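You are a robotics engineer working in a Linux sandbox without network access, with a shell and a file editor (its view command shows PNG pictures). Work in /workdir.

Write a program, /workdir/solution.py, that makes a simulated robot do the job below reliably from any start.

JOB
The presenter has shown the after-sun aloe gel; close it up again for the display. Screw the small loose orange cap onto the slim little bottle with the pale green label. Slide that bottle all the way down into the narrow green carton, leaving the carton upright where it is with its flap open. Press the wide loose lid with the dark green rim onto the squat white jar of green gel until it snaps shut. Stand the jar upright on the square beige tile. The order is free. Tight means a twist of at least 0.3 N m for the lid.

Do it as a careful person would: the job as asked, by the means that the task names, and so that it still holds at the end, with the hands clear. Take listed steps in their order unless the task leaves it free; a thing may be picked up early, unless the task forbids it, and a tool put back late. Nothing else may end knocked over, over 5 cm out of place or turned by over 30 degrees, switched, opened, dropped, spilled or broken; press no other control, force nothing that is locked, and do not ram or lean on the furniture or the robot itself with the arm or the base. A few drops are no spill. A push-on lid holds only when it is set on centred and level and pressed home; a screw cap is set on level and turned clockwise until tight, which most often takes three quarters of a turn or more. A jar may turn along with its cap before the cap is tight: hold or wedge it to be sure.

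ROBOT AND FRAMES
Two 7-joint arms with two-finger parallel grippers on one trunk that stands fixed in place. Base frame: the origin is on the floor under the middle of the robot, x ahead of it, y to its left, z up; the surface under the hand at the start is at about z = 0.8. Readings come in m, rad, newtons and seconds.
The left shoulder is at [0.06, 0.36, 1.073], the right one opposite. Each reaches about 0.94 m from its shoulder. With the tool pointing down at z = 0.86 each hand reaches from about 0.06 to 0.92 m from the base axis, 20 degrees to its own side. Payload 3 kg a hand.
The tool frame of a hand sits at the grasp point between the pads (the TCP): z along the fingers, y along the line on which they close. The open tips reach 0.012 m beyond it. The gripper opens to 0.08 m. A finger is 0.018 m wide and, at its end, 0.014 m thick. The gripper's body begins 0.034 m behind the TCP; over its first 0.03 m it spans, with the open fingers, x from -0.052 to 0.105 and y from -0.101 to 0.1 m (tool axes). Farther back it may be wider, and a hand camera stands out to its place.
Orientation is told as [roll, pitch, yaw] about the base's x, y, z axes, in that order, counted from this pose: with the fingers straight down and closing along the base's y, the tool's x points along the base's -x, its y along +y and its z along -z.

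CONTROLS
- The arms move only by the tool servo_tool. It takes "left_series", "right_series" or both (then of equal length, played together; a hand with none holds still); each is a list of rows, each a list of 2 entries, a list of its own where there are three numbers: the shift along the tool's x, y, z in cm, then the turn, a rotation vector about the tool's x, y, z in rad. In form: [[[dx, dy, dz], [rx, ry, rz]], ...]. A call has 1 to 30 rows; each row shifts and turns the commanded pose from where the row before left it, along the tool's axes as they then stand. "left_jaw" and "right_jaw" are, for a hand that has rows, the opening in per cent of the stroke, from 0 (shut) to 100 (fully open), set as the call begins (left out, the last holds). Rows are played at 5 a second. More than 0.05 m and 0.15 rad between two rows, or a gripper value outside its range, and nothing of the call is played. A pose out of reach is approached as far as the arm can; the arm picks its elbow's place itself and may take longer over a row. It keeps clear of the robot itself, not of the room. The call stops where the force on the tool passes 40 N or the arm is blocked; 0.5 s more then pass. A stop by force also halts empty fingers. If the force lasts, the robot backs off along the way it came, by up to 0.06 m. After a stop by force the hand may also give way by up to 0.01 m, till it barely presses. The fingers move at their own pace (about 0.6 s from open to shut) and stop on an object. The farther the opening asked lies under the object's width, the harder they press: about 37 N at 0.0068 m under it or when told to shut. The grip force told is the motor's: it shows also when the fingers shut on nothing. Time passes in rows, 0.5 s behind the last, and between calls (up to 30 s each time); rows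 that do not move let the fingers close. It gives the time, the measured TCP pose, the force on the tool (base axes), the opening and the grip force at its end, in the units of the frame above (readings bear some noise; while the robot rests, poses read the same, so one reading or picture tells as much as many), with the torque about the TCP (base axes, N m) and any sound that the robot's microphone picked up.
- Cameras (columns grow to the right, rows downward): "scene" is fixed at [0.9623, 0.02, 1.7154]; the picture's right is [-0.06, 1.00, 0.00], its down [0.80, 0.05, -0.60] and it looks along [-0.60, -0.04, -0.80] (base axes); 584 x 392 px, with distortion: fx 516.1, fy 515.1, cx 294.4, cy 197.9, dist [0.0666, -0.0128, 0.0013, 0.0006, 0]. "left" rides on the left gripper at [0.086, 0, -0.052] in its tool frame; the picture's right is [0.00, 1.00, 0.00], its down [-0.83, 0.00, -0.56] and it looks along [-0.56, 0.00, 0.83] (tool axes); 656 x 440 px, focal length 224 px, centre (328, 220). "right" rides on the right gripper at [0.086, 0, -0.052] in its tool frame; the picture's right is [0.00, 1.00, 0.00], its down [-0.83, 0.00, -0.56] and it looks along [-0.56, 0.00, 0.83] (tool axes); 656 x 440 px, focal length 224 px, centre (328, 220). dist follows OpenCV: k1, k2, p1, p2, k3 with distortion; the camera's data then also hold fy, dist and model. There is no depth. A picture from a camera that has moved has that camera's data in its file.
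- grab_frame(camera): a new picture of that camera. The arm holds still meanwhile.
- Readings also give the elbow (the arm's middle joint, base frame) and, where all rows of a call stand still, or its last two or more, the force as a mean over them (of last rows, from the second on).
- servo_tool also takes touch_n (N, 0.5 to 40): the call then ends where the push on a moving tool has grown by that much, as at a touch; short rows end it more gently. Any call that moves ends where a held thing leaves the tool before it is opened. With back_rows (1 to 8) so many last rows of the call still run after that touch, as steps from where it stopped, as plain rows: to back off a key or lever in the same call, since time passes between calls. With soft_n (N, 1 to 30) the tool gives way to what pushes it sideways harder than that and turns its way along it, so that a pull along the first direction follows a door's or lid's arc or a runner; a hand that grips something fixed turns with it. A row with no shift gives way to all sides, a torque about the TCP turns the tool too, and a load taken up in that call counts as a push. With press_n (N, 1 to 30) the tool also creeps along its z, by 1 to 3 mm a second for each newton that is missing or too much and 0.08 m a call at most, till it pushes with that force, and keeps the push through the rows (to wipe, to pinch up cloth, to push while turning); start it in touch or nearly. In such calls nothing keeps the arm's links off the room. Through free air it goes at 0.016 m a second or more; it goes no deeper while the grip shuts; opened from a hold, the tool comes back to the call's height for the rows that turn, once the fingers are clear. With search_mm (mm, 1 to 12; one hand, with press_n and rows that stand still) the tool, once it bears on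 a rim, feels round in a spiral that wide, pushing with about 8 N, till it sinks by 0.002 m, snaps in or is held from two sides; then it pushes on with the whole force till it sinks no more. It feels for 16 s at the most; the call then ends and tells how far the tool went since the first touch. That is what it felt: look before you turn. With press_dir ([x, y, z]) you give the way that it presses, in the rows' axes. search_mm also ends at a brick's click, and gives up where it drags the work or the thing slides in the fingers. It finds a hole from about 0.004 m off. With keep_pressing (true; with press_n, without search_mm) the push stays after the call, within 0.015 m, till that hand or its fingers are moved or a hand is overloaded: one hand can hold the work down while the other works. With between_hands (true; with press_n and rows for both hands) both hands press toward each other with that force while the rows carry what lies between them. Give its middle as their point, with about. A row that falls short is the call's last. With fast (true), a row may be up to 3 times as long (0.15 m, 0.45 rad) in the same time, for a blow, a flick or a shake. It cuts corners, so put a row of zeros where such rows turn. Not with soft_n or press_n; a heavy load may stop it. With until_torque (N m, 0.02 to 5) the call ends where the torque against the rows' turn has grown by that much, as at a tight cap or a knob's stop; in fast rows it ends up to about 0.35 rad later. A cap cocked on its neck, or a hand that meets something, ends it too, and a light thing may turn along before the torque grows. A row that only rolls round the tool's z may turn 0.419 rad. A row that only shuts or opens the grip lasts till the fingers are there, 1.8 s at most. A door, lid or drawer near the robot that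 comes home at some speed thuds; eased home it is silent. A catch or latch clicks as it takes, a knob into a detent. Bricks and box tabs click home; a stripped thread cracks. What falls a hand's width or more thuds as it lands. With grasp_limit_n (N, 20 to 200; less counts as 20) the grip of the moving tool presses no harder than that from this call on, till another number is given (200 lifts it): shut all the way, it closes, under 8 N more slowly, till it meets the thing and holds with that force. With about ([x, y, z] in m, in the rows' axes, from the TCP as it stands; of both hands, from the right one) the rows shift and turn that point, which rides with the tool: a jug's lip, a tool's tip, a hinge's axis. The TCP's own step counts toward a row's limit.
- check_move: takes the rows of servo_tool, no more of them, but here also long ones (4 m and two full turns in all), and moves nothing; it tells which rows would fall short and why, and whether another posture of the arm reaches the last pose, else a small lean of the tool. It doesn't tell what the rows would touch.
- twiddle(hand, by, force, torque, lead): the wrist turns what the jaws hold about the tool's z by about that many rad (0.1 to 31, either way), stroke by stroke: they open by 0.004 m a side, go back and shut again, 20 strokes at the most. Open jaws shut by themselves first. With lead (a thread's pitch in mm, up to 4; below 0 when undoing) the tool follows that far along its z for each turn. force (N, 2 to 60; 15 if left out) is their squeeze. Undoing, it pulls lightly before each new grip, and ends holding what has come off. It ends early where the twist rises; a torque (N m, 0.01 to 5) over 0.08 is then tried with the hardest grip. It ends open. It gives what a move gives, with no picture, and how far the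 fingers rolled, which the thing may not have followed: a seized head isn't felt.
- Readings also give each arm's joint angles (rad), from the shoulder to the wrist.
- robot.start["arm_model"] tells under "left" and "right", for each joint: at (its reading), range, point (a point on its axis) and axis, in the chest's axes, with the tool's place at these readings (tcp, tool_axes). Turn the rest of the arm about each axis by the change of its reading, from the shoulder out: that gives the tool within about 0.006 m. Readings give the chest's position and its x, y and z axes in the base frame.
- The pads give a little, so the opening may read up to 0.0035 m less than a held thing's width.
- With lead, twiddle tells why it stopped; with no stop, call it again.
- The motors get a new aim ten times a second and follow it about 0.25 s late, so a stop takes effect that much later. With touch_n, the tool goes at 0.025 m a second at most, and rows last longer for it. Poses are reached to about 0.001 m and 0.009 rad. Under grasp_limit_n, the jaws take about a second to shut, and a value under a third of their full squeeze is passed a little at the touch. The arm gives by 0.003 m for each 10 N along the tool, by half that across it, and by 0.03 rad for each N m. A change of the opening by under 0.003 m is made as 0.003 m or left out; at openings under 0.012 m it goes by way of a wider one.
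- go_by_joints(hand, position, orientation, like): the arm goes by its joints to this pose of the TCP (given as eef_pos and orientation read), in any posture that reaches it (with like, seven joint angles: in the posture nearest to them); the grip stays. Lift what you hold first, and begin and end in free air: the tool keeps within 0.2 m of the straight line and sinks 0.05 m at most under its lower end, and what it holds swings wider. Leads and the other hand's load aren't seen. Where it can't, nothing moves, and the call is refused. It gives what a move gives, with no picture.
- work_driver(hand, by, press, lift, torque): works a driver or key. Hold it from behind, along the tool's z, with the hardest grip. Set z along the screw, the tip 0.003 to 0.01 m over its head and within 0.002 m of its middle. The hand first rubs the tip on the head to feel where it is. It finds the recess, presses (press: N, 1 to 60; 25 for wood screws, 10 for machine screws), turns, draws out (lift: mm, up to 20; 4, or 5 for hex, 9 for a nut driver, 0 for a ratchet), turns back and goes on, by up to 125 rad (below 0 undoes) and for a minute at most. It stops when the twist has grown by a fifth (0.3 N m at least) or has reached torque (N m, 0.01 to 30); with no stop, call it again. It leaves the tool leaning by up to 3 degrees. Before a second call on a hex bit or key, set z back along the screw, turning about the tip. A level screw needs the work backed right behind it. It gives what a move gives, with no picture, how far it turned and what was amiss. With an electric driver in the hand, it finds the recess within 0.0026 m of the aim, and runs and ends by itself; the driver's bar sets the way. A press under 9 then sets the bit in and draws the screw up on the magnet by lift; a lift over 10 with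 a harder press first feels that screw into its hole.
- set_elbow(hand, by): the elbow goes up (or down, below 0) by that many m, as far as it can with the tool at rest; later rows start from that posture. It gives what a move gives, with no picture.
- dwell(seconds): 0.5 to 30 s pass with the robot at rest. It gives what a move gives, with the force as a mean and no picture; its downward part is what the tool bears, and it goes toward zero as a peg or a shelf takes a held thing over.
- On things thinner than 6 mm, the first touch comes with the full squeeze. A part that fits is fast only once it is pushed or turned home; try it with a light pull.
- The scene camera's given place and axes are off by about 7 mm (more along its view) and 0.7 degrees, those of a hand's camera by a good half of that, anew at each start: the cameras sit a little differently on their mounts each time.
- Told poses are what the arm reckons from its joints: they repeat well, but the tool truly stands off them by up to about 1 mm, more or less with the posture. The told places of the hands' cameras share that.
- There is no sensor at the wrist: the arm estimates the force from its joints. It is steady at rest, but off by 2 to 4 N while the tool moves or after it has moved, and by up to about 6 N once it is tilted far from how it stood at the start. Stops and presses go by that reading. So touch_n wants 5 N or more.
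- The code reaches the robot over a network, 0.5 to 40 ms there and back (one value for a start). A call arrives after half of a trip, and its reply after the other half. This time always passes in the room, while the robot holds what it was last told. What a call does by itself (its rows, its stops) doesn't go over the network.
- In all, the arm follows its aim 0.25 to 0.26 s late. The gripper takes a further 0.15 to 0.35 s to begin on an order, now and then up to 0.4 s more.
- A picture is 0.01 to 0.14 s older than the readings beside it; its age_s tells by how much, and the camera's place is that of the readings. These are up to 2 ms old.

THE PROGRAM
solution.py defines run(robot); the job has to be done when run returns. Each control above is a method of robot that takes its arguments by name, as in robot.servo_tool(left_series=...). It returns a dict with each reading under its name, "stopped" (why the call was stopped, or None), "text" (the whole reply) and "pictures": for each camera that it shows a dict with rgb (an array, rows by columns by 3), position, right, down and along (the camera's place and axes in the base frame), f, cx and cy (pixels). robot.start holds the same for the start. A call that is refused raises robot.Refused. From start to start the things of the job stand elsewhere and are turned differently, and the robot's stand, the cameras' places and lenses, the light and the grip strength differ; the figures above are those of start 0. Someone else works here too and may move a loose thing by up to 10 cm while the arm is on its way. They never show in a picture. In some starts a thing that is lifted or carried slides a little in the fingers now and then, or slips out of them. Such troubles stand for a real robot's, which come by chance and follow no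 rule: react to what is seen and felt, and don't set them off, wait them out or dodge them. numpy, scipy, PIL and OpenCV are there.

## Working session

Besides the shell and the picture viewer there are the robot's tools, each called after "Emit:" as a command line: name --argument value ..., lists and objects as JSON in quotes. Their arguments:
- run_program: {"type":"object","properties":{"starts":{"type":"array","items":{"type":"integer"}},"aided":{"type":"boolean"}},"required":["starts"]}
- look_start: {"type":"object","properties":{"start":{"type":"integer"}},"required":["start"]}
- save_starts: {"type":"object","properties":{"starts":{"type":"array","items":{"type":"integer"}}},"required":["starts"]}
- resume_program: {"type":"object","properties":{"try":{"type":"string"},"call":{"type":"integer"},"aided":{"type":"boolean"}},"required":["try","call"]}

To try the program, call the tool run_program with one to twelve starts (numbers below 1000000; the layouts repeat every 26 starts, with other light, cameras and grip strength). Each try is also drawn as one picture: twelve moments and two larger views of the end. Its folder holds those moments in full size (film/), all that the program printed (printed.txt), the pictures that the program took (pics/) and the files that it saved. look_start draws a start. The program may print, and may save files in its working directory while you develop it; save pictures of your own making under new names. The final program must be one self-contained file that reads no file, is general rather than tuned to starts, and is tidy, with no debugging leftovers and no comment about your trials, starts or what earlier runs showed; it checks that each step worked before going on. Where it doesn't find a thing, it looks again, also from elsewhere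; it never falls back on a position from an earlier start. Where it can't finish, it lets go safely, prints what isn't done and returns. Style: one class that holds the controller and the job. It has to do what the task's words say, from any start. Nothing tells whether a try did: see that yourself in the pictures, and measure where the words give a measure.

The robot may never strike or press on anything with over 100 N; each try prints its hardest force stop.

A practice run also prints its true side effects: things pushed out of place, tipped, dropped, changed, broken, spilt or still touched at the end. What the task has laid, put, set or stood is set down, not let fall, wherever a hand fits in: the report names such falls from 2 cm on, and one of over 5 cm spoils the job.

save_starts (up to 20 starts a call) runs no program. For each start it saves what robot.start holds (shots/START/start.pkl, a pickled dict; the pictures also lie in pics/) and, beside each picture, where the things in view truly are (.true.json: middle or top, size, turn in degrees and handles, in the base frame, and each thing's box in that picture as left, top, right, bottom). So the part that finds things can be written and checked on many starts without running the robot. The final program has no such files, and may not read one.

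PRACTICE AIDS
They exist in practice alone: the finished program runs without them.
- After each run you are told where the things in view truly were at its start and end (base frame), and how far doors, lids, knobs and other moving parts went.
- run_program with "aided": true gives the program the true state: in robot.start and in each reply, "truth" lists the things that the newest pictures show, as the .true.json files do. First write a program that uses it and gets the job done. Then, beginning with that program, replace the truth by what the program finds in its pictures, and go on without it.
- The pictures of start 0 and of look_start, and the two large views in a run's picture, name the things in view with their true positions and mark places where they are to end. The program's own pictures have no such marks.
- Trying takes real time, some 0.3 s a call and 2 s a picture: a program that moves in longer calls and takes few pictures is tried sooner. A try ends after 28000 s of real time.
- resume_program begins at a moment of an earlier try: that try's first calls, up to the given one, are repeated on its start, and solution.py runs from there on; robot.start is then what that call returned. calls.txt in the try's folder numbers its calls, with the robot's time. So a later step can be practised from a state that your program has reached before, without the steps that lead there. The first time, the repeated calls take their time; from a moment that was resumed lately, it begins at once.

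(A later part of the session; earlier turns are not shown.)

```bash
cd /workdir/dev && ls src && wc -l src/* && cat build.sh && cat dl.sh lg.sh && cat src/a_head.py src/b_motion.py
```

```text
a_head.py
b_motion.py
c_vision.py
d_job.py
x_aided.py
x_dev.py
y_drop.py
y_plain.py
y_upset.py
z_run.py
  262 src/a_head.py
  189 src/b_motion.py
  237 src/c_vision.py
  402 src/d_job.py
   63 src/x_aided.py
   58 src/x_dev.py
   27 src/y_drop.py
    4 src/y_plain.py
    6 src/y_upset.py
    4 src/z_run.py
 1252 total
#!/bin/bash
# build.sh final | build.sh TAIL
cd /workdir/dev/src
if [ "$1" = final ]; then cat a_head.py b_motion.py c_vision.py d_job.py z_run.py > ../../solution.py
else cat a_head.py b_motion.py c_vision.py d_job.py x_dev.py y_$1.py > ../../solution.py; fi
python -m py_compile ../../solution.py && wc -l ../../solution.py
#!/bin/bash
# dl.sh RUN N : log after the drop
./lg.sh $1 | sed "s/ Tz[^ ]*//; s/found.*\('$3': ([^)]*)\).*/found \1/" | awk '/DROP/{f=1} f' | grep -v "$4\|twist\|jaws\|# found {" | sed 's/ g[0-9.]* / /' | cut -c1-165 | head -$2
#!/bin/bash
# lg.sh RUN [pattern to drop]
grep -v "survey\|park\|# shot\|saw None False None \[\]${2:+\\|$2}" /workdir/runs/$1*/out.txt | sed 's/ F\[[^]]*\]//' | cut -c1-${W:-230}
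from contextlib import suppress
from itertools import combinations
from types import SimpleNamespace

import cv2
import numpy as np
from scipy.ndimage import binary_opening, map_coordinates
from scipy.optimize import least_squares
from scipy.spatial.transform import Rotation

HANDS = ("left", "right")
OTHER = {"left": "right", "right": "left"}
SIDE = {"left": 1.0, "right": -1.0}
DOWN = np.diag([-1.0, 1.0, -1.0])
STILL = [[0.0, 0.0, 0.0], [0.0, 0.0, 0.0]]
STROKE = 0.08
TIP = 0.012
TABLE = 0.8
TIGHT = 0.33

# Radius and height of the round things.
ROUND = {"cap": (0.012, 0.016), "bottle": (0.015, 0.122), "capped bottle": (0.015, 0.126),
         "lid": (0.036, 0.0095), "jar": (0.032, 0.049), "shut jar": (0.036, 0.053)}
# Height of the TCP over the thing's foot, the width gripped there and the opening to come with.
GRIP = {"cap": (0.0142, 0.024, 0.044), "bottle": (0.121, 0.0175, 0.044),
        "capped bottle": (0.124, 0.024, 0.044), "lid": (0.0142, 0.072, 0.08),
        "jar": (0.035, 0.064, 0.08), "shut jar": (0.05, 0.072, 0.08)}
# The top part of a thing that has been closed, and the height of its foot.
TOP = {"capped bottle": ("cap", 0.11), "shut jar": ("lid", 0.044)}
PARTS = {"capped bottle": ("cap",), "shut jar": ("lid",), "full carton": ("bottle", "cap")}
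CARTON = (0.020, 0.023, 0.136)
TILE = (0.06, 0.012)
LEANS = (-0.45, -0.3, -0.15, 0.15, 0.3)
STEEP = (0.8,)
# The hand and the wrist without the fingers: low and high corners of boxes in the tool frame.
HAND_BOXES = [[-0.026, -0.104, -0.125, 0.026, 0.104, -0.034],
              [-0.053, -0.018, -0.088, 0.0, 0.018, -0.048],
              [0.0, -0.016, -0.105, 0.108, 0.016, -0.05],
              [-0.047, -0.047, -0.31, 0.047, 0.047, -0.11],
              [-0.03, -0.097, -0.168, 0.03, 0.097, -0.11]]

# A hand camera's place and axes as built, in the hand's frame (the base's axes when it points down).
MOUNT = (DOWN @ [0.0864, 0.0, -0.0521], DOWN @ [[0, -0.8269, -0.5623], [1, 0, 0], [0, -0.5623, 0.8269]])
# Ranges of log(red / green), log(blue / green) and log(green), each less the cloth's.
COLOURS = {"cloth": ((-0.03, 0.03), (-0.03, 0.03), (-0.9, 0.6)),
           "beige": ((0.06, 0.14), (-0.12, -0.02), (-0.7, 0.5)),
           "orange": ((0.0, 0.35), (-1.5, -0.38), (-1.1, 0.6)),
           "amber": ((-0.07, 0.35), (-1.5, -0.14), (-1.1, 0.8)),
           "teal": ((-1.2, -0.28), (0.03, 0.35), (-2.5, -0.3)),
           "white": ((-0.24, -0.07), (0.0, 0.2), (-0.7, 0.7)),
           "pale": ((-0.27, -0.1), (-0.3, -0.08), (-0.8, 0.7)),
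           "deep": ((-0.5, -0.14), (-0.4, 0.1), (-3.0, -0.35))}
COLOUR_SLACK = (0.025, 0.03, 0.15)
SURE = 0.5


def turn_of(pose):
    """The rotation of a pose [x, y, z, roll, pitch, yaw], a hand's or a thing's."""
    return Rotation.from_euler("xyz", pose[..., 3:]).as_matrix()


def axes(pose):
    """The tool's axes, as columns."""
    return turn_of(pose) @ DOWN


def placed(points, pose):
    """Points of a thing's own frame where they are at its pose, or at each of several."""
    return points @ np.swapaxes(turn_of(pose), -1, -2) + pose[..., None, :3]


def along(place, height):
    """The point of a thing's axis at that height over its foot."""
    return placed(np.array([0.0, 0.0, height]), place)[0]


def lies(place):
    """Whether a thing at that place is on its side."""
    return 0 < place[4] < np.pi


def lowest(name, place):
    return placed(SOLIDS[name][0], place)[:, 2].min()


def best_of(matches):
    """The match with the highest score."""
    return max(matches, key=lambda match: match[0])


def wrapped(angle):
    return (angle + np.pi) % (2 * np.pi) - np.pi


def raised(pose, by):
    return pose + np.array([0.0, 0.0, by, 0.0, 0.0, 0.0])


def backed(pose, by):
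    """The pose drawn back along the fingers."""
    return pose - np.r_[by * axes(pose)[:, 2], 0.0, 0.0, 0.0]


def way_out(pose, height):
    """The poses by which a hand draws back along its fingers and then rises to that height."""
    back = backed(pose, np.clip(height - pose[2], 0.0, 0.16))
    return [back, raised(back, max(height - back[2], 0.0))]


def between(start, goal, step, turn):
    """Evenly spaced poses after start, up to goal."""
    change = goal - start
    count = np.ceil(max(np.linalg.norm(change[:3]) / step, np.abs(change[3:]).sum() / turn, 1.0))
    return [start + change * share for share in np.arange(1, count + 1) / count]


def circle(count):
    angle = np.linspace(0.0, 2 * np.pi, count, endpoint=False)
    return np.c_[np.cos(angle), np.sin(angle), np.zeros(count)]


def drum(radius, *heights, count=36):
    return np.vstack([radius * circle(count) + [0, 0, z] for z in heights])


def block(low, high, counts=(2, 2, 2)):
    """A grid of points that fills a box."""
    return np.stack(np.meshgrid(*map(np.linspace, low, high, counts)), -1).reshape(-1, 3)


def finger_boxes(gap):
    return [[-0.0105, min(s * gap / 2, s * (gap / 2 + thick)), back, 0.0105, max(s * gap / 2, s * (gap / 2 + thick)), front]
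            for s in (-1, 1) for thick, back, front in ((0.016, -0.014, TIP), (0.029, -0.036, -0.014))]


def altered(view, **changes):
    return SimpleNamespace(**{**vars(view), **changes})


def eye(view):
    return placed(view.mount[0], view.pose)[0]


def project(view, points):
    local = (points - eye(view)) @ (turn_of(view.pose) @ view.mount[1])
    return view.focal * local[..., :2] / np.maximum(local[..., 2:], 1e-3) + view.centre


def pixels(image, at):
    """The image's values at these points; beyond it, those of its border."""
    at = np.clip(at + 0.5, 0, np.array(image.shape[::-1]) - 1).astype(int)
    return image[at[..., 1], at[..., 0]]


def masked(view, solids):
    """The view less what these convex solids cover."""
    free = view.free.copy()
    for points in solids:
        outline = cv2.convexHull(np.clip(project(view, points), -3000, 3000).round().astype(np.int32))
        cv2.fillConvexPoly(free, outline, 0)
        cv2.polylines(free, [outline], True, 0, 4)
    return altered(view, free=free)


# A surface is a row [point, normal] for each of its samples.

def facing(points, normal):
    return np.c_[points, np.broadcast_to(normal, points.shape)]


def wall(radius, low, high):
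    return facing(drum(radius, *np.linspace(low, high, 3), count=12), drum(1.0, 0, 0, 0, count=12))


def disc(inner, outer, height, up=1.0):
    return facing(np.vstack([drum(inner, height, count=6), drum(outer, height, count=10)]), [0, 0, up])


def panel(low, high):
    return facing(block(low, high, (4, 4, 1)), [0, 0, 1.0])


def carton_walls(low, high):
    return np.vstack([facing(block(np.r_[side - half, low], np.r_[side + half, high], counts), np.r_[np.sign(side), 0])
                      for s in (-1, 1) for side, half, counts in (
                          (np.array([s * CARTON[0], 0]), [0, 0.019], (1, 3, 3)),
                          (np.array([0, s * CARTON[1]]), [0.016, 0], (3, 1, 3)))])


def lid_surfaces(foot):
    return [("white", disc(0.008, 0.022, foot + 0.008)),
            ("teal", np.vstack([disc(0.03, 0.032, foot + 0.009), wall(0.035, foot + 0.003, foot + 0.006)]))]


def cap_surfaces(foot):
    side = wall(0.011, foot + 0.003, foot + 0.013)
    return [("amber", np.vstack([disc(0.003, 0.008, foot + 0.016), disc(0.0102, 0.0102, foot, -1.0), side])), ("orange", side)]


def lid_outlines(foot):
    return [("dark", facing(drum(0.0348, foot, foot + 0.0083), 0.0)), ("light", facing(drum(0.0258, foot + 0.0077), [0, 0, 1.0]))]


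CARTON_SOLIDS = [block([-CARTON[0], -CARTON[1], 0.0], CARTON, (4, 4, 11)),
                 np.array([[CARTON[0] + out, y, CARTON[2] + up] for y in np.linspace(-CARTON[1], CARTON[1], 4)
                           for out, up in ((0.0, 0.0), (0.013, 0.003), (0.026, 0.005), (0.04, 0.008), (0.042, 0.022))])]
# Points all over the convex parts of each thing.
SOLIDS = {name: [drum(radius, *np.linspace(0, height, 2 + int(height / 0.015)), count=6 + int(radius * 450))]
          for name, (radius, height) in ROUND.items()}
SOLIDS.update({"carton": CARTON_SOLIDS, "full carton": CARTON_SOLIDS,
               "tile": [block([-TILE[0], -TILE[0], TILE[1]], [TILE[0], TILE[0], TILE[1]], (13, 13, 1))]})
BODY = [("pale", wall(0.014, 0.03, 0.07)), ("white", np.vstack([wall(0.014, 0.008, 0.018), wall(0.014, 0.082, 0.096)]))]
BOX = [("pale", carton_walls(0.025, 0.128)), ("pale", panel([0.025, -0.018, 0.139], [0.054, 0.018, 0.139]))]
# The coloured surfaces by which each thing is known. The middle of the first is the one to look for.
SURFACES = {
    "cap": cap_surfaces(0.0),
    "bottle": BODY + [("deep", disc(0.001, 0.003, 0.122)), ("amber", facing(drum(0.0108, 0.1062, count=12), 0.7 * circle(12) + [0, 0, 0.3]))],
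    "capped bottle": cap_surfaces(0.11) + BODY,
    "lid": lid_surfaces(0.0),
    "jar": [("deep", disc(0.006, 0.016, 0.04)), ("white", np.vstack([wall(0.031, 0.012, 0.044), disc(0.031, 0.031, 0.049)]))],
    "shut jar": lid_surfaces(0.044) + [("white", wall(0.031, 0.008, 0.028))],
    "carton": [("deep", panel([-0.012, -0.015, 0.136], [0.012, 0.015, 0.136])), ("deep", disc(0.002, 0.005, 0.128))] + BOX,
    "full carton": [("amber", disc(0.002, 0.005, 0.128))] + BOX,
    "tile": [("beige", panel([-0.035, -0.055, 0.012], [0.055, 0.055, 0.012])),
             ("white", panel([-0.057, -0.055, 0.012], [-0.044, 0.055, 0.012]))],
}
LABEL = ("pale", np.vstack([facing(drum(0.0152, 0.0245), [0, 0, 1.0]), facing(drum(0.0152, 0.075), [0, 0, -1.0])]))
OPENING = ("dark", facing(block([-0.0177, -0.0208, 0.136], [0.0177, 0.0208, 0.136], (2, 2, 1)), 0.0))
PADS = [block([-0.009, s * 0.04, -0.0095], [0.0102, s * 0.0492, 0.0046]) for s in (-1, 1)]
# Convex parts with a clear outline. A corner counts unless its normal is turned from the camera.
OUTLINES = {
    "cap": [("orange", facing(drum(0.0116, 0.0003, 0.0154), 0.0))],
    "bottle": [LABEL, ("dark", facing(drum(0.0076, 0.122), [0, 0, 1.0])), ("orange", facing(drum(0.01185, 0.105), circle(36)))],
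    "capped bottle": [LABEL, ("orange", facing(drum(0.0118, 0.1046, 0.1254), 0.0))],
    "lid": lid_outlines(0.0),
    "jar": [("dark", facing(drum(0.03045, 0.049), circle(36)))],
    "shut jar": lid_outlines(0.044),
    "carton": [OPENING],
    "full carton": [OPENING],
    "tile": [("beige", facing(block([-0.04, -0.06, 0.012], [0.06, 0.06, 0.012], (2, 2, 1)), 0.0))],
    "pads": [("dark", facing(pad - MOUNT[0], pad * [0, 1, 0] * (np.abs(pad) < 0.045))) for pad in PADS],
}


class AloeGelJob:
    def __init__(self, robot):
        self.robot = robot
        self.now = dict(robot.start)
        self.aim = {hand: self.pose(hand) for hand in HANDS}
        self.gap = {hand: STROKE for hand in HANDS}
        self.load = {hand: None for hand in HANDS}
        self.mount = {}
        self.at = {}
        self.tile = None
        self.clutter = np.zeros((0, 3))
        self.heard = ""
        self.begun = set()
        self.made_fast = set()
        self.upset = False
        self.slant = 0.0
        self.chance = np.random.default_rng(0)

    # ---- Moving ----

    def pose(self, hand):
        """The measured pose, its yaw counted on through the wrist's whole range."""
        pose = np.array(self.now[hand + "_eef_pos"] + self.now[hand + "_orientation"], float)
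        middle = self.mid_yaw(hand, pose)
        pose[5] = middle + wrapped(pose[5] - middle)
        return pose

    def opening(self, hand):
        return self.now[hand + "_opening"]

    def servo(self, hand, rows, **options):
        """Plays rows with one hand and returns why they were stopped, if they were."""
        reply = self.robot.servo_tool(**{hand + "_series": rows}, **options)
        self.now.update(reply)
        self.heard += str(reply.get("heard", ""))
        return reply["stopped"]

    def glide(self, hand, *goals, step=0.045, turn=0.14, **options):
        """Goes through the goals in straight lines; returns why it stopped early, or None."""
        path = [self.aim[hand]]
        for goal in goals:
            if not np.allclose(goal, path[-1]):
                path += between(path[-1], goal, step, turn)
        for begin in range(0, len(path) - 1, 30):
            part = path[begin:begin + 31]
            rows = [[(axes(a).T @ (b - a)[:3] * 100).tolist(),
                     Rotation.from_matrix(axes(a).T @ axes(b)).as_rotvec().tolist()]
                    for a, b in zip(part, part[1:])]
            stopped = self.servo(hand, rows, **options)
            self.aim[hand] = self.pose(hand) if stopped else part[-1]
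            if stopped:
                return stopped
        return None

    def move(self, hand, *goals, **options):
        """A move through free air, which has to arrive."""
        for way in (goals, goals[-1:]):
            stopped = self.glide(hand, *way, **options)
            self.check_loads()
            miss = self.pose(hand) - self.aim[hand]
            if stopped or np.linalg.norm(miss[:3]) > 0.012 or np.abs(miss[3:]).max() > 0.1:
                self.aim[hand] = self.pose(hand)
                raise RuntimeError(f"the {hand} hand did not arrive: {stopped or 'out of reach'}")
            self.aim[hand] = self.aim[hand] + 0.6 * miss
            if np.linalg.norm(miss[:3]) < 0.0025:
                return

    def touch(self, hand, goal, force=6.0, step=0.004):
        """Creeps toward the goal; true if something was met on the way."""
        stopped = self.glide(hand, goal, step=step, touch_n=force)
        self.check_loads()
        return bool(stopped)

    def jaws(self, hand, gap):
        self.gap[hand] = gap
        if self.servo(hand, [STILL], **{hand + "_jaw": 100 * gap / STROKE}):
            self.aim[hand] = self.pose(hand)
            raise RuntimeError(f"the {hand} fingers met something")

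    def check_loads(self):
        for hand in HANDS:
            if self.load[hand] and self.opening(hand) < 0.7 * self.gap[hand]:
                name, self.load[hand] = self.load[hand][0], None
                raise RuntimeError(f"the {name} slipped out of the {hand} hand")

    # ---- Reach ----

    def chain(self, hand, joints):
        """The TCP, the tool's axes, and each joint's point and axis at these joint angles."""
        model = self.robot.start["arm_model"][hand]
        turn, shift = np.eye(3), np.array(self.robot.start["chest position"])
        points, directions = [], []
        for point, axis, angle in zip(model["point"], model["axis"], joints - model["at"]):
            points.append(turn @ point + shift)
            directions.append(turn @ axis)
            step = cv2.Rodrigues(directions[-1] * angle)[0]
            turn, shift = step @ turn, step @ (shift - points[-1]) + points[-1]
        return turn @ model["tcp"] + shift, turn @ np.transpose(model["tool_axes"]), np.array(points), np.array(directions)

    def posture(self, hand, pose):
        """Joint angles, elbow up and well inside their ranges, that reach the pose; else None."""
        joints = np.array(self.robot.start["arm_model"][hand]["at"])
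        low, high = np.transpose(self.robot.start["arm_model"][hand]["range"]) + [[0.1], [-0.1]]
        low[3], low[5] = 0.7, 0.5 if 0.1 < abs(pose[4]) < 1.0 else low[5]
        home = np.array(self.robot.start[hand + "_eef_pos"] + self.robot.start[hand + "_orientation"])
        for goal in between(home, pose, 0.1, 0.35) + [pose] * 6:
            tcp, tool, points, directions = self.chain(hand, joints)
            miss = np.r_[goal[:3] - tcp, Rotation.from_matrix(axes(goal) @ tool.T).as_rotvec()]
            jacobian = np.vstack([np.cross(directions, tcp - points).T, directions.T])
            upright = -0.3 * joints * (np.arange(7) == 2)
            change = np.linalg.solve(jacobian @ jacobian.T + 1e-4 * np.eye(6), miss - jacobian @ upright)
            joints = np.clip(joints + upright + jacobian.T @ change, low, high)
        return joints if np.linalg.norm(miss) < 0.003 else None

    def reaches(self, hand, *poses):
        return all(self.posture(hand, pose) is not None for pose in poses)

    def shoulder(self, hand):
        return self.chain(hand, np.zeros(7))[2][0]

    def bearing(self, hand, point):
        return np.arctan2(*(point[:2] - self.shoulder(hand)[:2])[::-1])

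    def mid_yaw(self, hand, point):
        """The yaw over the point at which the last joint is in the middle of its range."""
        return self.bearing(hand, point) - SIDE[hand] * np.pi / 4

    # ---- Room ----

    def obstacles(self, skip=()):
        return np.vstack([placed(solid, self.at[name]) for name in self.at if name not in skip for solid in SOLIDS[name]]
                         + [np.zeros((0, 3))])

    def room(self, hand, poses, points, gap, laden=False, aloft=False):
        """The least distance of the hand from the points and the table, which only aloft counts for fingers and load."""
        boxes = HAND_BOXES + finger_boxes(gap)
        if laden and self.load[hand]:
            name, grip = self.load[hand]
            solid = placed(SOLIDS[name][0], grip) @ DOWN
            boxes = boxes + [np.r_[solid.min(axis=0), solid.max(axis=0)]]
        boxes = np.array(boxes)
        middle, half = (boxes[:, 3:] + boxes[:, :3]) / 2, (boxes[:, 3:] - boxes[:, :3]) / 2
        shoulder, least = self.shoulder(hand), 0.1
        for pose in poses:
            tool = axes(pose)
            bottoms = pose[2] + middle @ tool[2] - half @ np.abs(tool[2])
            least = min(least, bottoms[:None if aloft else len(HAND_BOXES)].min() - TABLE)
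            near = points[np.linalg.norm(points - pose[:3] + 0.1 * tool[:, 2], axis=1) < 0.3]
            if not len(near):
                continue
            beyond = np.abs(((near - pose[:3]) @ tool)[:, None] - middle) - half
            least = min(least, np.linalg.norm(np.maximum(beyond, 0), axis=2).min())
            flange = pose[:3] - 0.207 * tool[:, 2]
            across = np.cross(tool[:, 2], shoulder + [0, 0, 0.3] - flange)
            across /= np.linalg.norm(across)
            wrist = near - flange - 0.088 * np.cross(across, tool[:, 2])
            wrist -= np.outer(np.clip(wrist @ across, -0.08, 0.08), across)
            least = min(least, np.linalg.norm(wrist, axis=1).min() - 0.06)
        return least

    def stance(self, hand, point, gap, skip=(), leans=(0.0,), yaws=None, rise=0.05, least=0.01, laden=False):
        """The roomiest pose with the TCP at the point that the hand can come straight in to, or None."""
        points, bearing, middle = self.obstacles(skip), self.bearing(hand, point), self.mid_yaw(hand, point)
        yaws = middle + np.radians(np.arange(-150, 151, 10)) if yaws is None else middle + wrapped(np.array(yaws) - middle)
        ranked = []
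        for lean in leans:
            for yaw in yaws[np.abs(yaws - middle) < 2.7]:
                pose = np.r_[point[:2], point[2] + TIP * (np.cos(lean) - 1) + 0.0105 * abs(np.sin(lean)), 0.0, lean, yaw]
                way = [backed(pose, by) for by in (0.0, 0.02, 0.045, 0.07, 0.1, 0.13, 0.16)]
                room = self.room(hand, way, points, gap, laden)
                if room >= least:
                    merit = min(room, 0.035) + 0.5 * min(self.room(hand, way[:1], self.clutter, gap, laden), 0.02)
                    ranked.append((0.003 * abs(yaw - bearing - self.slant) + 0.03 * abs(lean) - merit, pose))
        ranked.sort(key=lambda entry: entry[0])
        return next((pose for _, pose in ranked[:40] if self.reaches(hand, pose, backed(pose, rise))), None)

    def travel(self, hand, goal):
        """Goes back, across and in to the goal, around things or no higher than it takes to keep clear."""
        start, points = self.aim[hand], np.vstack([self.obstacles(), self.clutter])
        aside = np.r_[goal[1] - start[1], start[0] - goal[0], np.zeros(4)]
        for height in np.arange(min(start[2], goal[2]), 1.3, 0.02):
            out, back = way_out(start, height), way_out(goal, height)[::-1]
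            for share in (0.0, -0.2, 0.2, -0.4, 0.4):
                via = (out[-1] + back[0]) / 2 + share * aside
                if share and not (0.36 < via[0] < 0.65 and abs(via[1]) < 0.35):
                    continue
                way = between(out[-1], via, 0.015, 0.1) + between(via, back[0], 0.015, 0.1)
                if (self.room(hand, way, points, self.gap[hand], laden=True, aloft=True) > 0.02
                        and self.reaches(hand, out[-1], via, back[0])):
                    return self.move(hand, *out, via, *back, goal, step=0.03 if self.load[hand] else 0.045)
        raise RuntimeError(f"the {hand} hand has no clear way")

    def park(self, hand):
        """Takes the hand up and to its own side, and the arm back to its usual posture."""
        rest = np.array([0.33, 0.56 * SIDE[hand], 1.2, 0.0, 0.0, 0.0])
        if np.abs(self.aim[hand] - rest).max() < 0.03:
            return
        self.glide(hand, *way_out(self.aim[hand], 1.06))
        self.aim[hand] = self.pose(hand)
        self.glide(hand, rest)
        usual = self.posture(hand, rest)
        if np.abs(self.now[hand + "_joint angles"] - usual).max() > 0.6 and self.pose(hand)[2] > 1.05:
            self.now.update(self.robot.go_by_joints(hand=hand, position=rest[:3].tolist(), orientation=[0, 0, 0], like=usual.tolist()))
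            self.aim[hand] = rest
        if np.abs(self.pose(hand) - rest).max() > 0.03:
            self.aim[hand] = self.pose(hand)
            raise RuntimeError(f"the {hand} hand did not get out of the way")
```

```bash
cd /workdir/dev && cat src/c_vision.py
```

```text
    # ---- Seeing ----

    def look(self, hand):
        """A new picture of the hand's camera, sorted by colours that are judged against the cloth's."""
        picture = self.robot.grab_frame(camera=hand)["pictures"][hand]
        rgb = np.asarray(picture["rgb"], np.float32)
        red, green, blue = cv2.split(np.log(cv2.GaussianBlur(rgb, (0, 0), 0.8) + 12))
        tone = np.dstack([red - green, blue - green, green])
        some = tone[:280:4, ::4].reshape(-1, 3)
        cloth = some[np.all((some > [0.05, -0.35, 4.4]) & (some < [0.35, 0.0, 6.0]), axis=1)]
        tone -= np.median(cloth if len(cloth) else some, axis=0)
        colour = {}
        for name, ranges in COLOURS.items():
            beyond = (tone - np.clip(tone, *np.float32(ranges).T)) / np.float32(COLOUR_SLACK)
            colour[name] = np.exp(-0.5 * np.einsum("ijk,ijk->ij", beyond, beyond))
        rgb = cv2.GaussianBlur(rgb, (0, 0), 0.6)
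        grey = rgb @ np.float32([0.5, 0.3, 0.2])
        shade = {"light": grey, "dark": -grey, "orange": rgb[..., 0] - rgb[..., 2],
                 "pale": tone @ np.float32([-200, -350, 0]), "beige": tone @ np.float32([500, -300, 0])}
        free = np.zeros(grey.shape, np.uint8)
        free[3:-45, 3:-3] = 1
        view = SimpleNamespace(pose=self.pose(hand), mount=MOUNT, focal=picture["f"], colour=colour, shade=shade,
                               centre=np.array([picture["cx"], picture["cy"]]) - 0.5, free=free)
        if hand not in self.mount:
            self.mount[hand] = self.calibrate(view)
        view.mount = self.mount[hand]
        return masked(view, [placed(block(box[:3], box[3:]) @ DOWN, view.pose) for box in finger_boxes(self.opening(hand))])

    def calibrate(self, view):
        """Works out how the camera sits on its mount from where it sees the open finger pads."""
        view = altered(view, pose=np.zeros(6))
        edges = self.edges(view, "pads", np.r_[MOUNT[0], 0, 0, 0], 2.0)
        shifts = MOUNT[0] + block([-0.012] * 3, [0.012] * 3, (25, 25, 25))
        at, grey = project(view, edges[:, :3] + shifts[:, None]), np.log(view.shade["light"] + 20)
        contrast = np.clip(pixels(grey, at + 2 * edges[:, 3:5]) - pixels(grey, at - 2 * edges[:, 3:5]), 0, 0.6)
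        place, support = self.fit([view], "pads", np.r_[shifts[contrast.sum(1).argmax()], 0, 0, 0], 0.004 * np.eye(6))
        return MOUNT[0] - (place[:3] - MOUNT[0]) @ turn_of(place), turn_of(place).T @ MOUNT[1]

    def likeness(self, views, name, places):
        """How well, from 0 to 1, the thing's colours are seen at each place in its two best views."""
        scores, turns = [], turn_of(places)
        for view in views:
            logs = parts = shown = turned = 0.0
            camera = np.einsum("ni,nij->nj", eye(view) - places[:, :3], turns)
            for colour, surface in SURFACES[name]:
                ray = camera[:, None] - surface[:, :3]
                weight = np.maximum((ray * surface[:, 3:]).sum(2) / np.linalg.norm(ray, axis=2) - 0.1, 0.0)
                at = project(view, surface[:, :3] @ turns.swapaxes(1, 2) + places[:, None, :3])
                seen = weight * pixels(view.free, at)
                share = (seen * pixels(view.colour[colour], at)).sum(1) / (seen.sum(1) + 1e-9)
                count = np.minimum(seen.sum(1), 1.0)
                logs, parts = logs + count * np.log(share + 0.02), parts + count
                shown, turned = shown + seen.sum(1), turned + weight.sum(1)
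            scores.append(np.exp(logs / (parts + 1e-9)) * np.minimum(shown / (0.6 * turned + 1e-9), 1.0))
        return np.sort(scores, axis=0)[-2:].mean(axis=0)

    def edges(self, view, name, place, reach):
        """Rows of: a point on the thing's outline, its normal in the picture, the edge along that, its strength."""
        found = []
        for shade, corners in OUTLINES[name]:
            at = project(view, placed(corners[:, :3], place))
            shown = (((eye(view) - place[:3]) @ turn_of(place) - corners[:, :3]) * corners[:, 3:]).sum(1) >= 0
            ring = cv2.convexHull(at.astype(np.float32), returnPoints=False)[:, 0]
            points, normals = [np.zeros((0, 3))], [np.zeros((0, 2))]
            for a, b in zip(ring, np.roll(ring, -1)):
                length = np.linalg.norm(at[b] - at[a])
                if 0.3 < length < 1000 and (shown[a] or shown[b]):
                    shares = (np.arange(1 + length // 3)[:, None] + 0.5) / (1 + length // 3)
                    points.append(corners[a, :3] + shares * (corners[b] - corners[a])[:3])
                    normals.append(np.ones_like(shares) * (at[b] - at[a])[::-1] * [1, -1] / length)
            points, normals = np.vstack(points), np.vstack(normals)
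            at, steps = project(view, placed(points, place)), np.arange(-reach - 1, reach + 1.1, 0.5)
            line = at[:, None] + steps[:, None] * normals[:, None]
            profile = map_coordinates(view.shade[shade], [line[..., 1], line[..., 0]], order=1, mode="nearest")
            drop, steps = np.maximum(profile[:, :-2] - profile[:, 2:], 1e-3), steps[1:-1]
            peak = np.argmax(drop * np.exp(-0.5 * (steps / reach) ** 2), axis=1)
            near = drop ** 2 * (np.abs(np.arange(len(steps)) - peak[:, None]) <= 2)
            edge = (at * normals).sum(1) + near @ steps / near.sum(1)
            strength = np.clip(np.sqrt(near.max(1)) / 16 - 0.2, 0.0, 1.0)
            found.append(np.c_[points, normals, edge, strength][pixels(view.free, at) > 0])
        return np.vstack(found)

    def fit(self, views, name, place, ways):
        """Fits the outlines to the edges by changing the place in these ways, each of a likely size.

        Gives the place, and the share of the outlines that edges bear out."""
        def misses(step):
            return np.concatenate([(project(view, placed(rows[:, :3], place + step @ ways)) * rows[:, 3:5]).sum(1) - rows[:, 5]
                                   for view, rows in zip(views, edges)])

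        step = np.zeros(len(ways))
        for reach in (5.0, 3.0, 2.0):
            edges = [self.edges(view, name, place + step @ ways, reach) for view in views]
            strength = np.vstack(edges)[:, 6]
            step = least_squares(lambda step: np.r_[misses(step) * strength, 2 * step], step, loss="cauchy", ftol=1e-4).x
        return place + step @ ways, (strength * np.exp(-0.5 * misses(step) ** 2)).sum() / (len(strength) + 1)

    def judge(self, views, name, place, ways):
        place, support = self.fit(views, name, place, np.array(ways))
        return self.likeness(views, name, place[None])[0] * np.sqrt(support), place

    def search(self, views, name, rest, reach):
        """Score and place of the best match within that reach in x and y, resting as in the place given."""
        def places(tries):
            return np.c_[tries[:, :3] - turn_of(tries) @ [0.0, 0.0, key], tries[:, 3:]]

        colour, surface = SURFACES[name][0]
        key, half = surface[:, 2].mean(), np.r_[reach * np.ones(2), 0.0]
        spots = along(rest, key) + block(-half, half, (half / 0.002).astype(int) + 1)
        hits = sum(pixels(view.colour[colour] * view.free, project(view, spots)) > 0.4 for view in views)
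        turns, odds = name not in ROUND or lies(rest), hits ** 2 + 0.001
        spots = self.chance.choice(spots, np.clip(hits.sum() * (2 + 8 * turns), 50, 2500), p=odds / odds.sum())
        tries = np.c_[spots, np.tile(rest[3:], (len(spots), 1))]
        tries[1::2, 5] += turns * (half[0] > 0.02) * self.chance.uniform(-np.pi, np.pi, len(tries) // 2)
        for scatter in (0.006, 0.004, 0.002, 0.001, 0.0):
            best = tries[np.argsort(-self.likeness(views, name, places(tries)))[:40]]
            nudges = self.chance.normal(size=(8, len(best), 6)) * scatter * [1, 1, 0, 0, 0, 30 * turns]
            tries = np.vstack([best, *(best + nudges)])
        ways = np.diag([0.004, 0.004, 0, 0, 0, 0.1])[[0, 1, 5] if turns else [0, 1]]
        if name != "cap":
            return self.judge(views, name, places(best)[0], ways)
        best[::7, 5] = rest[5] + turns * np.linspace(-1.3, 1.3, 6)
        score, place = best_of(self.judge(views, name, place, ways) for place in places(best[::7]))
        return score, self.right_way_round(views, place)

    def right_way_round(self, views, place):
        """The cap's place, end for end if need be: its open end is darker than the rim around it."""
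        height, doubt = ROUND["cap"][1], 0.0
        for view in views:
            for end, outward in ((0.0, -1.0), (height, 1.0)):
                middle, rim = (placed(drum(radius, end, count=12), place) for radius in (0.003, 0.0102))
                ray = eye(view) - middle[0]
                shown = outward * turn_of(place)[:, 2] @ ray / np.linalg.norm(ray)
                if shown > 0.25 and pixels(view.free, project(view, middle)).all():
                    inside, around = (np.median(pixels(view.shade["light"], project(view, ring))) for ring in (middle, rim))
                    doubt += shown * outward * np.sign(around - 1.22 * inside)
        return np.r_[along(place, height), 0.0, np.pi - place[4], place[5] + np.pi] if doubt > 0 else place

    def stands(self, name, ground, yaw=0.0):
        """The ways a thing may rest on that point of the ground: after a mishap also fallen over."""
        stands = [(0.0, 0.0)]
        if self.upset and name in ("cap", "bottle", "capped bottle", "shut jar"):
            stands += [(ROUND[name][0], np.pi / 2)] + [(ROUND[name][1], np.pi)] * (name == "cap")
        return [raised(np.r_[ground, 0.0, pitch, yaw], up) for up, pitch in stands]

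    def rests(self, name):
        """Where to search for a thing, on the table and the tile, and how far around."""
        rests = [(rest, np.array([0.325, 0.52])) for rest in self.stands(name, [0.575, 0.0, TABLE])]
        if self.tile is not None and name in ROUND:
            rests += [(rest, TILE[0]) for rest in self.stands(name, along(self.tile, TILE[1]))]
        return rests + [(self.tile, 0.012)] * (name == "tile" and self.tile is not None)

    def find_things(self, views):
        """Finds the things of the job anew and maps the rest; gives the names of those not found."""
        self.tile, self.at, missing = self.at.get("tile", self.tile), {}, []
        for name, *closed in (("carton", "full carton"), ("bottle", "capped bottle"), ("jar", "shut jar"),
                              ("lid",), ("cap",), ("tile",)):
            if any(name in PARTS.get(whole, ()) for whole in self.at):
                continue
            score, place, found = best_of((*self.search(views, shape, *rest), shape)
                                          for shape in [name, *self.begun.intersection(closed)] for rest in self.rests(shape))
            if score < SURE:
                missing.append(name)
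                continue
            self.at[found] = place
            if found != "tile":
                views = [masked(view, [placed(solid, place) for solid in SOLIDS[found]]) for view in views]
        cells = block([0.2, -0.55, TABLE], [0.92, 0.55, TABLE], (73, 111, 1))
        seen = sum(pixels(view.free, project(view, cells)) for view in views)
        bare = sum(pixels(view.free * np.maximum(view.colour["cloth"], view.colour["beige"]), project(view, cells)) for view in views)
        taken = binary_opening((bare < 0.25 * seen).reshape(111, 73), np.ones((2, 2))).ravel()
        self.clutter = cells[taken] + [0, 0, 0.025]
        return missing

    def survey(self):
        """Looks the table over with both hands' cameras, from more places while something is missing."""
        views = []
        for x, z, pitch, ys in ((0.55, 1.13, 0.35, (0.3, 0.06)), (0.66, 1.1, 0.2, (0.2,)), (0.45, 1.1, 0.6, (0.18,))):
            for hand in HANDS:
                self.park(OTHER[hand])
                self.park(hand)
                self.jaws(hand, STROKE)
                for y in ys:
                    self.move(hand, np.array([x, y * SIDE[hand], z, 0.0, pitch, 0.0]))
                    views.append(self.look(hand))
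            self.park(hand)
            if not self.find_things(views):
                return

    def observe(self, hand, wanted=None):
        """Looks at the hand's load and at all that is in view; true if the wanted thing is seen."""
        view, seen = self.look(hand), False
        if self.load[hand]:
            self.inspect(hand, altered(view, pose=np.zeros(6)))
            view = masked(view, [placed(SOLIDS[self.load[hand][0]][0], self.held(hand, view.pose))])
        for name in sorted(self.at, key=lambda name: (name == "tile", np.linalg.norm((self.at[name][:3] - eye(view))[:2]))):
            near = self.search([view], name, self.at[name], 0.012)
            score, found = near if near[0] > SURE + 0.1 else best_of([near, self.search([view], name, self.at[name], 0.12)])
            if score > SURE if name == wanted else score > 0.78 and near[0] < SURE:
                self.at[name], seen = found, seen or name == wanted
            view = masked(view, [placed(solid, self.at[name]) for solid in SOLIDS[name]])
        return seen

    def study_cap(self):
        """Tells from close by which way up the cap has come to rest."""
        place = self.at["cap"]
        ground = np.r_[along(place, 0.008)[:2], lowest("cap", place)]
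        for hand in HANDS:
            pose = self.stance(hand, ground + [0, 0, 0.08], STROKE, ("cap",))
            if pose is not None:
                self.travel(hand, pose)
                view = self.look(hand)
                score, found = best_of(self.search([view], "cap", rest, 0.02) for rest in self.stands("cap", ground, place[5]))
                self.at["cap"] = found if score > SURE else place
                return

    def inspect(self, hand, view):
        """Measures how the load sits in the fingers, where it may have slid, and whether all of it came along."""
        name, grip = self.load[hand]
        parts = [(name, grip)]
        if name in TOP:
            parts.append((TOP[name][0], np.r_[along(grip, TOP[name][1]), grip[3:]]))
        for part, place in parts:
            roll, pitch = (np.r_[np.cross(turn, place[:3]), turn] for turn in np.eye(3)[:2])
            ways = [*np.diag([0.002, 0.001, 0.003, 0, 0, 0])[:3], 0.01 * roll, 0.02 * pitch]
            score, found = self.judge([view], part, place, ways)
            if score < 0.8:
                score, found = best_of([(score + 0.05, found)] + [
                    self.judge([view], part, raised(place, slide) + swing * pitch, ways)
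                    for slide in (0.003, 0.0, -0.003, -0.006, -0.009) for swing in (0.0, -0.07, 0.07)])
            if score > SURE + 0.05:
                self.load[hand] = (part, found)
                if part != name:
                    raise RuntimeError(f"only the {part} came along")
                return
        raise RuntimeError(f"the {name} does not sit well in the fingers")
```

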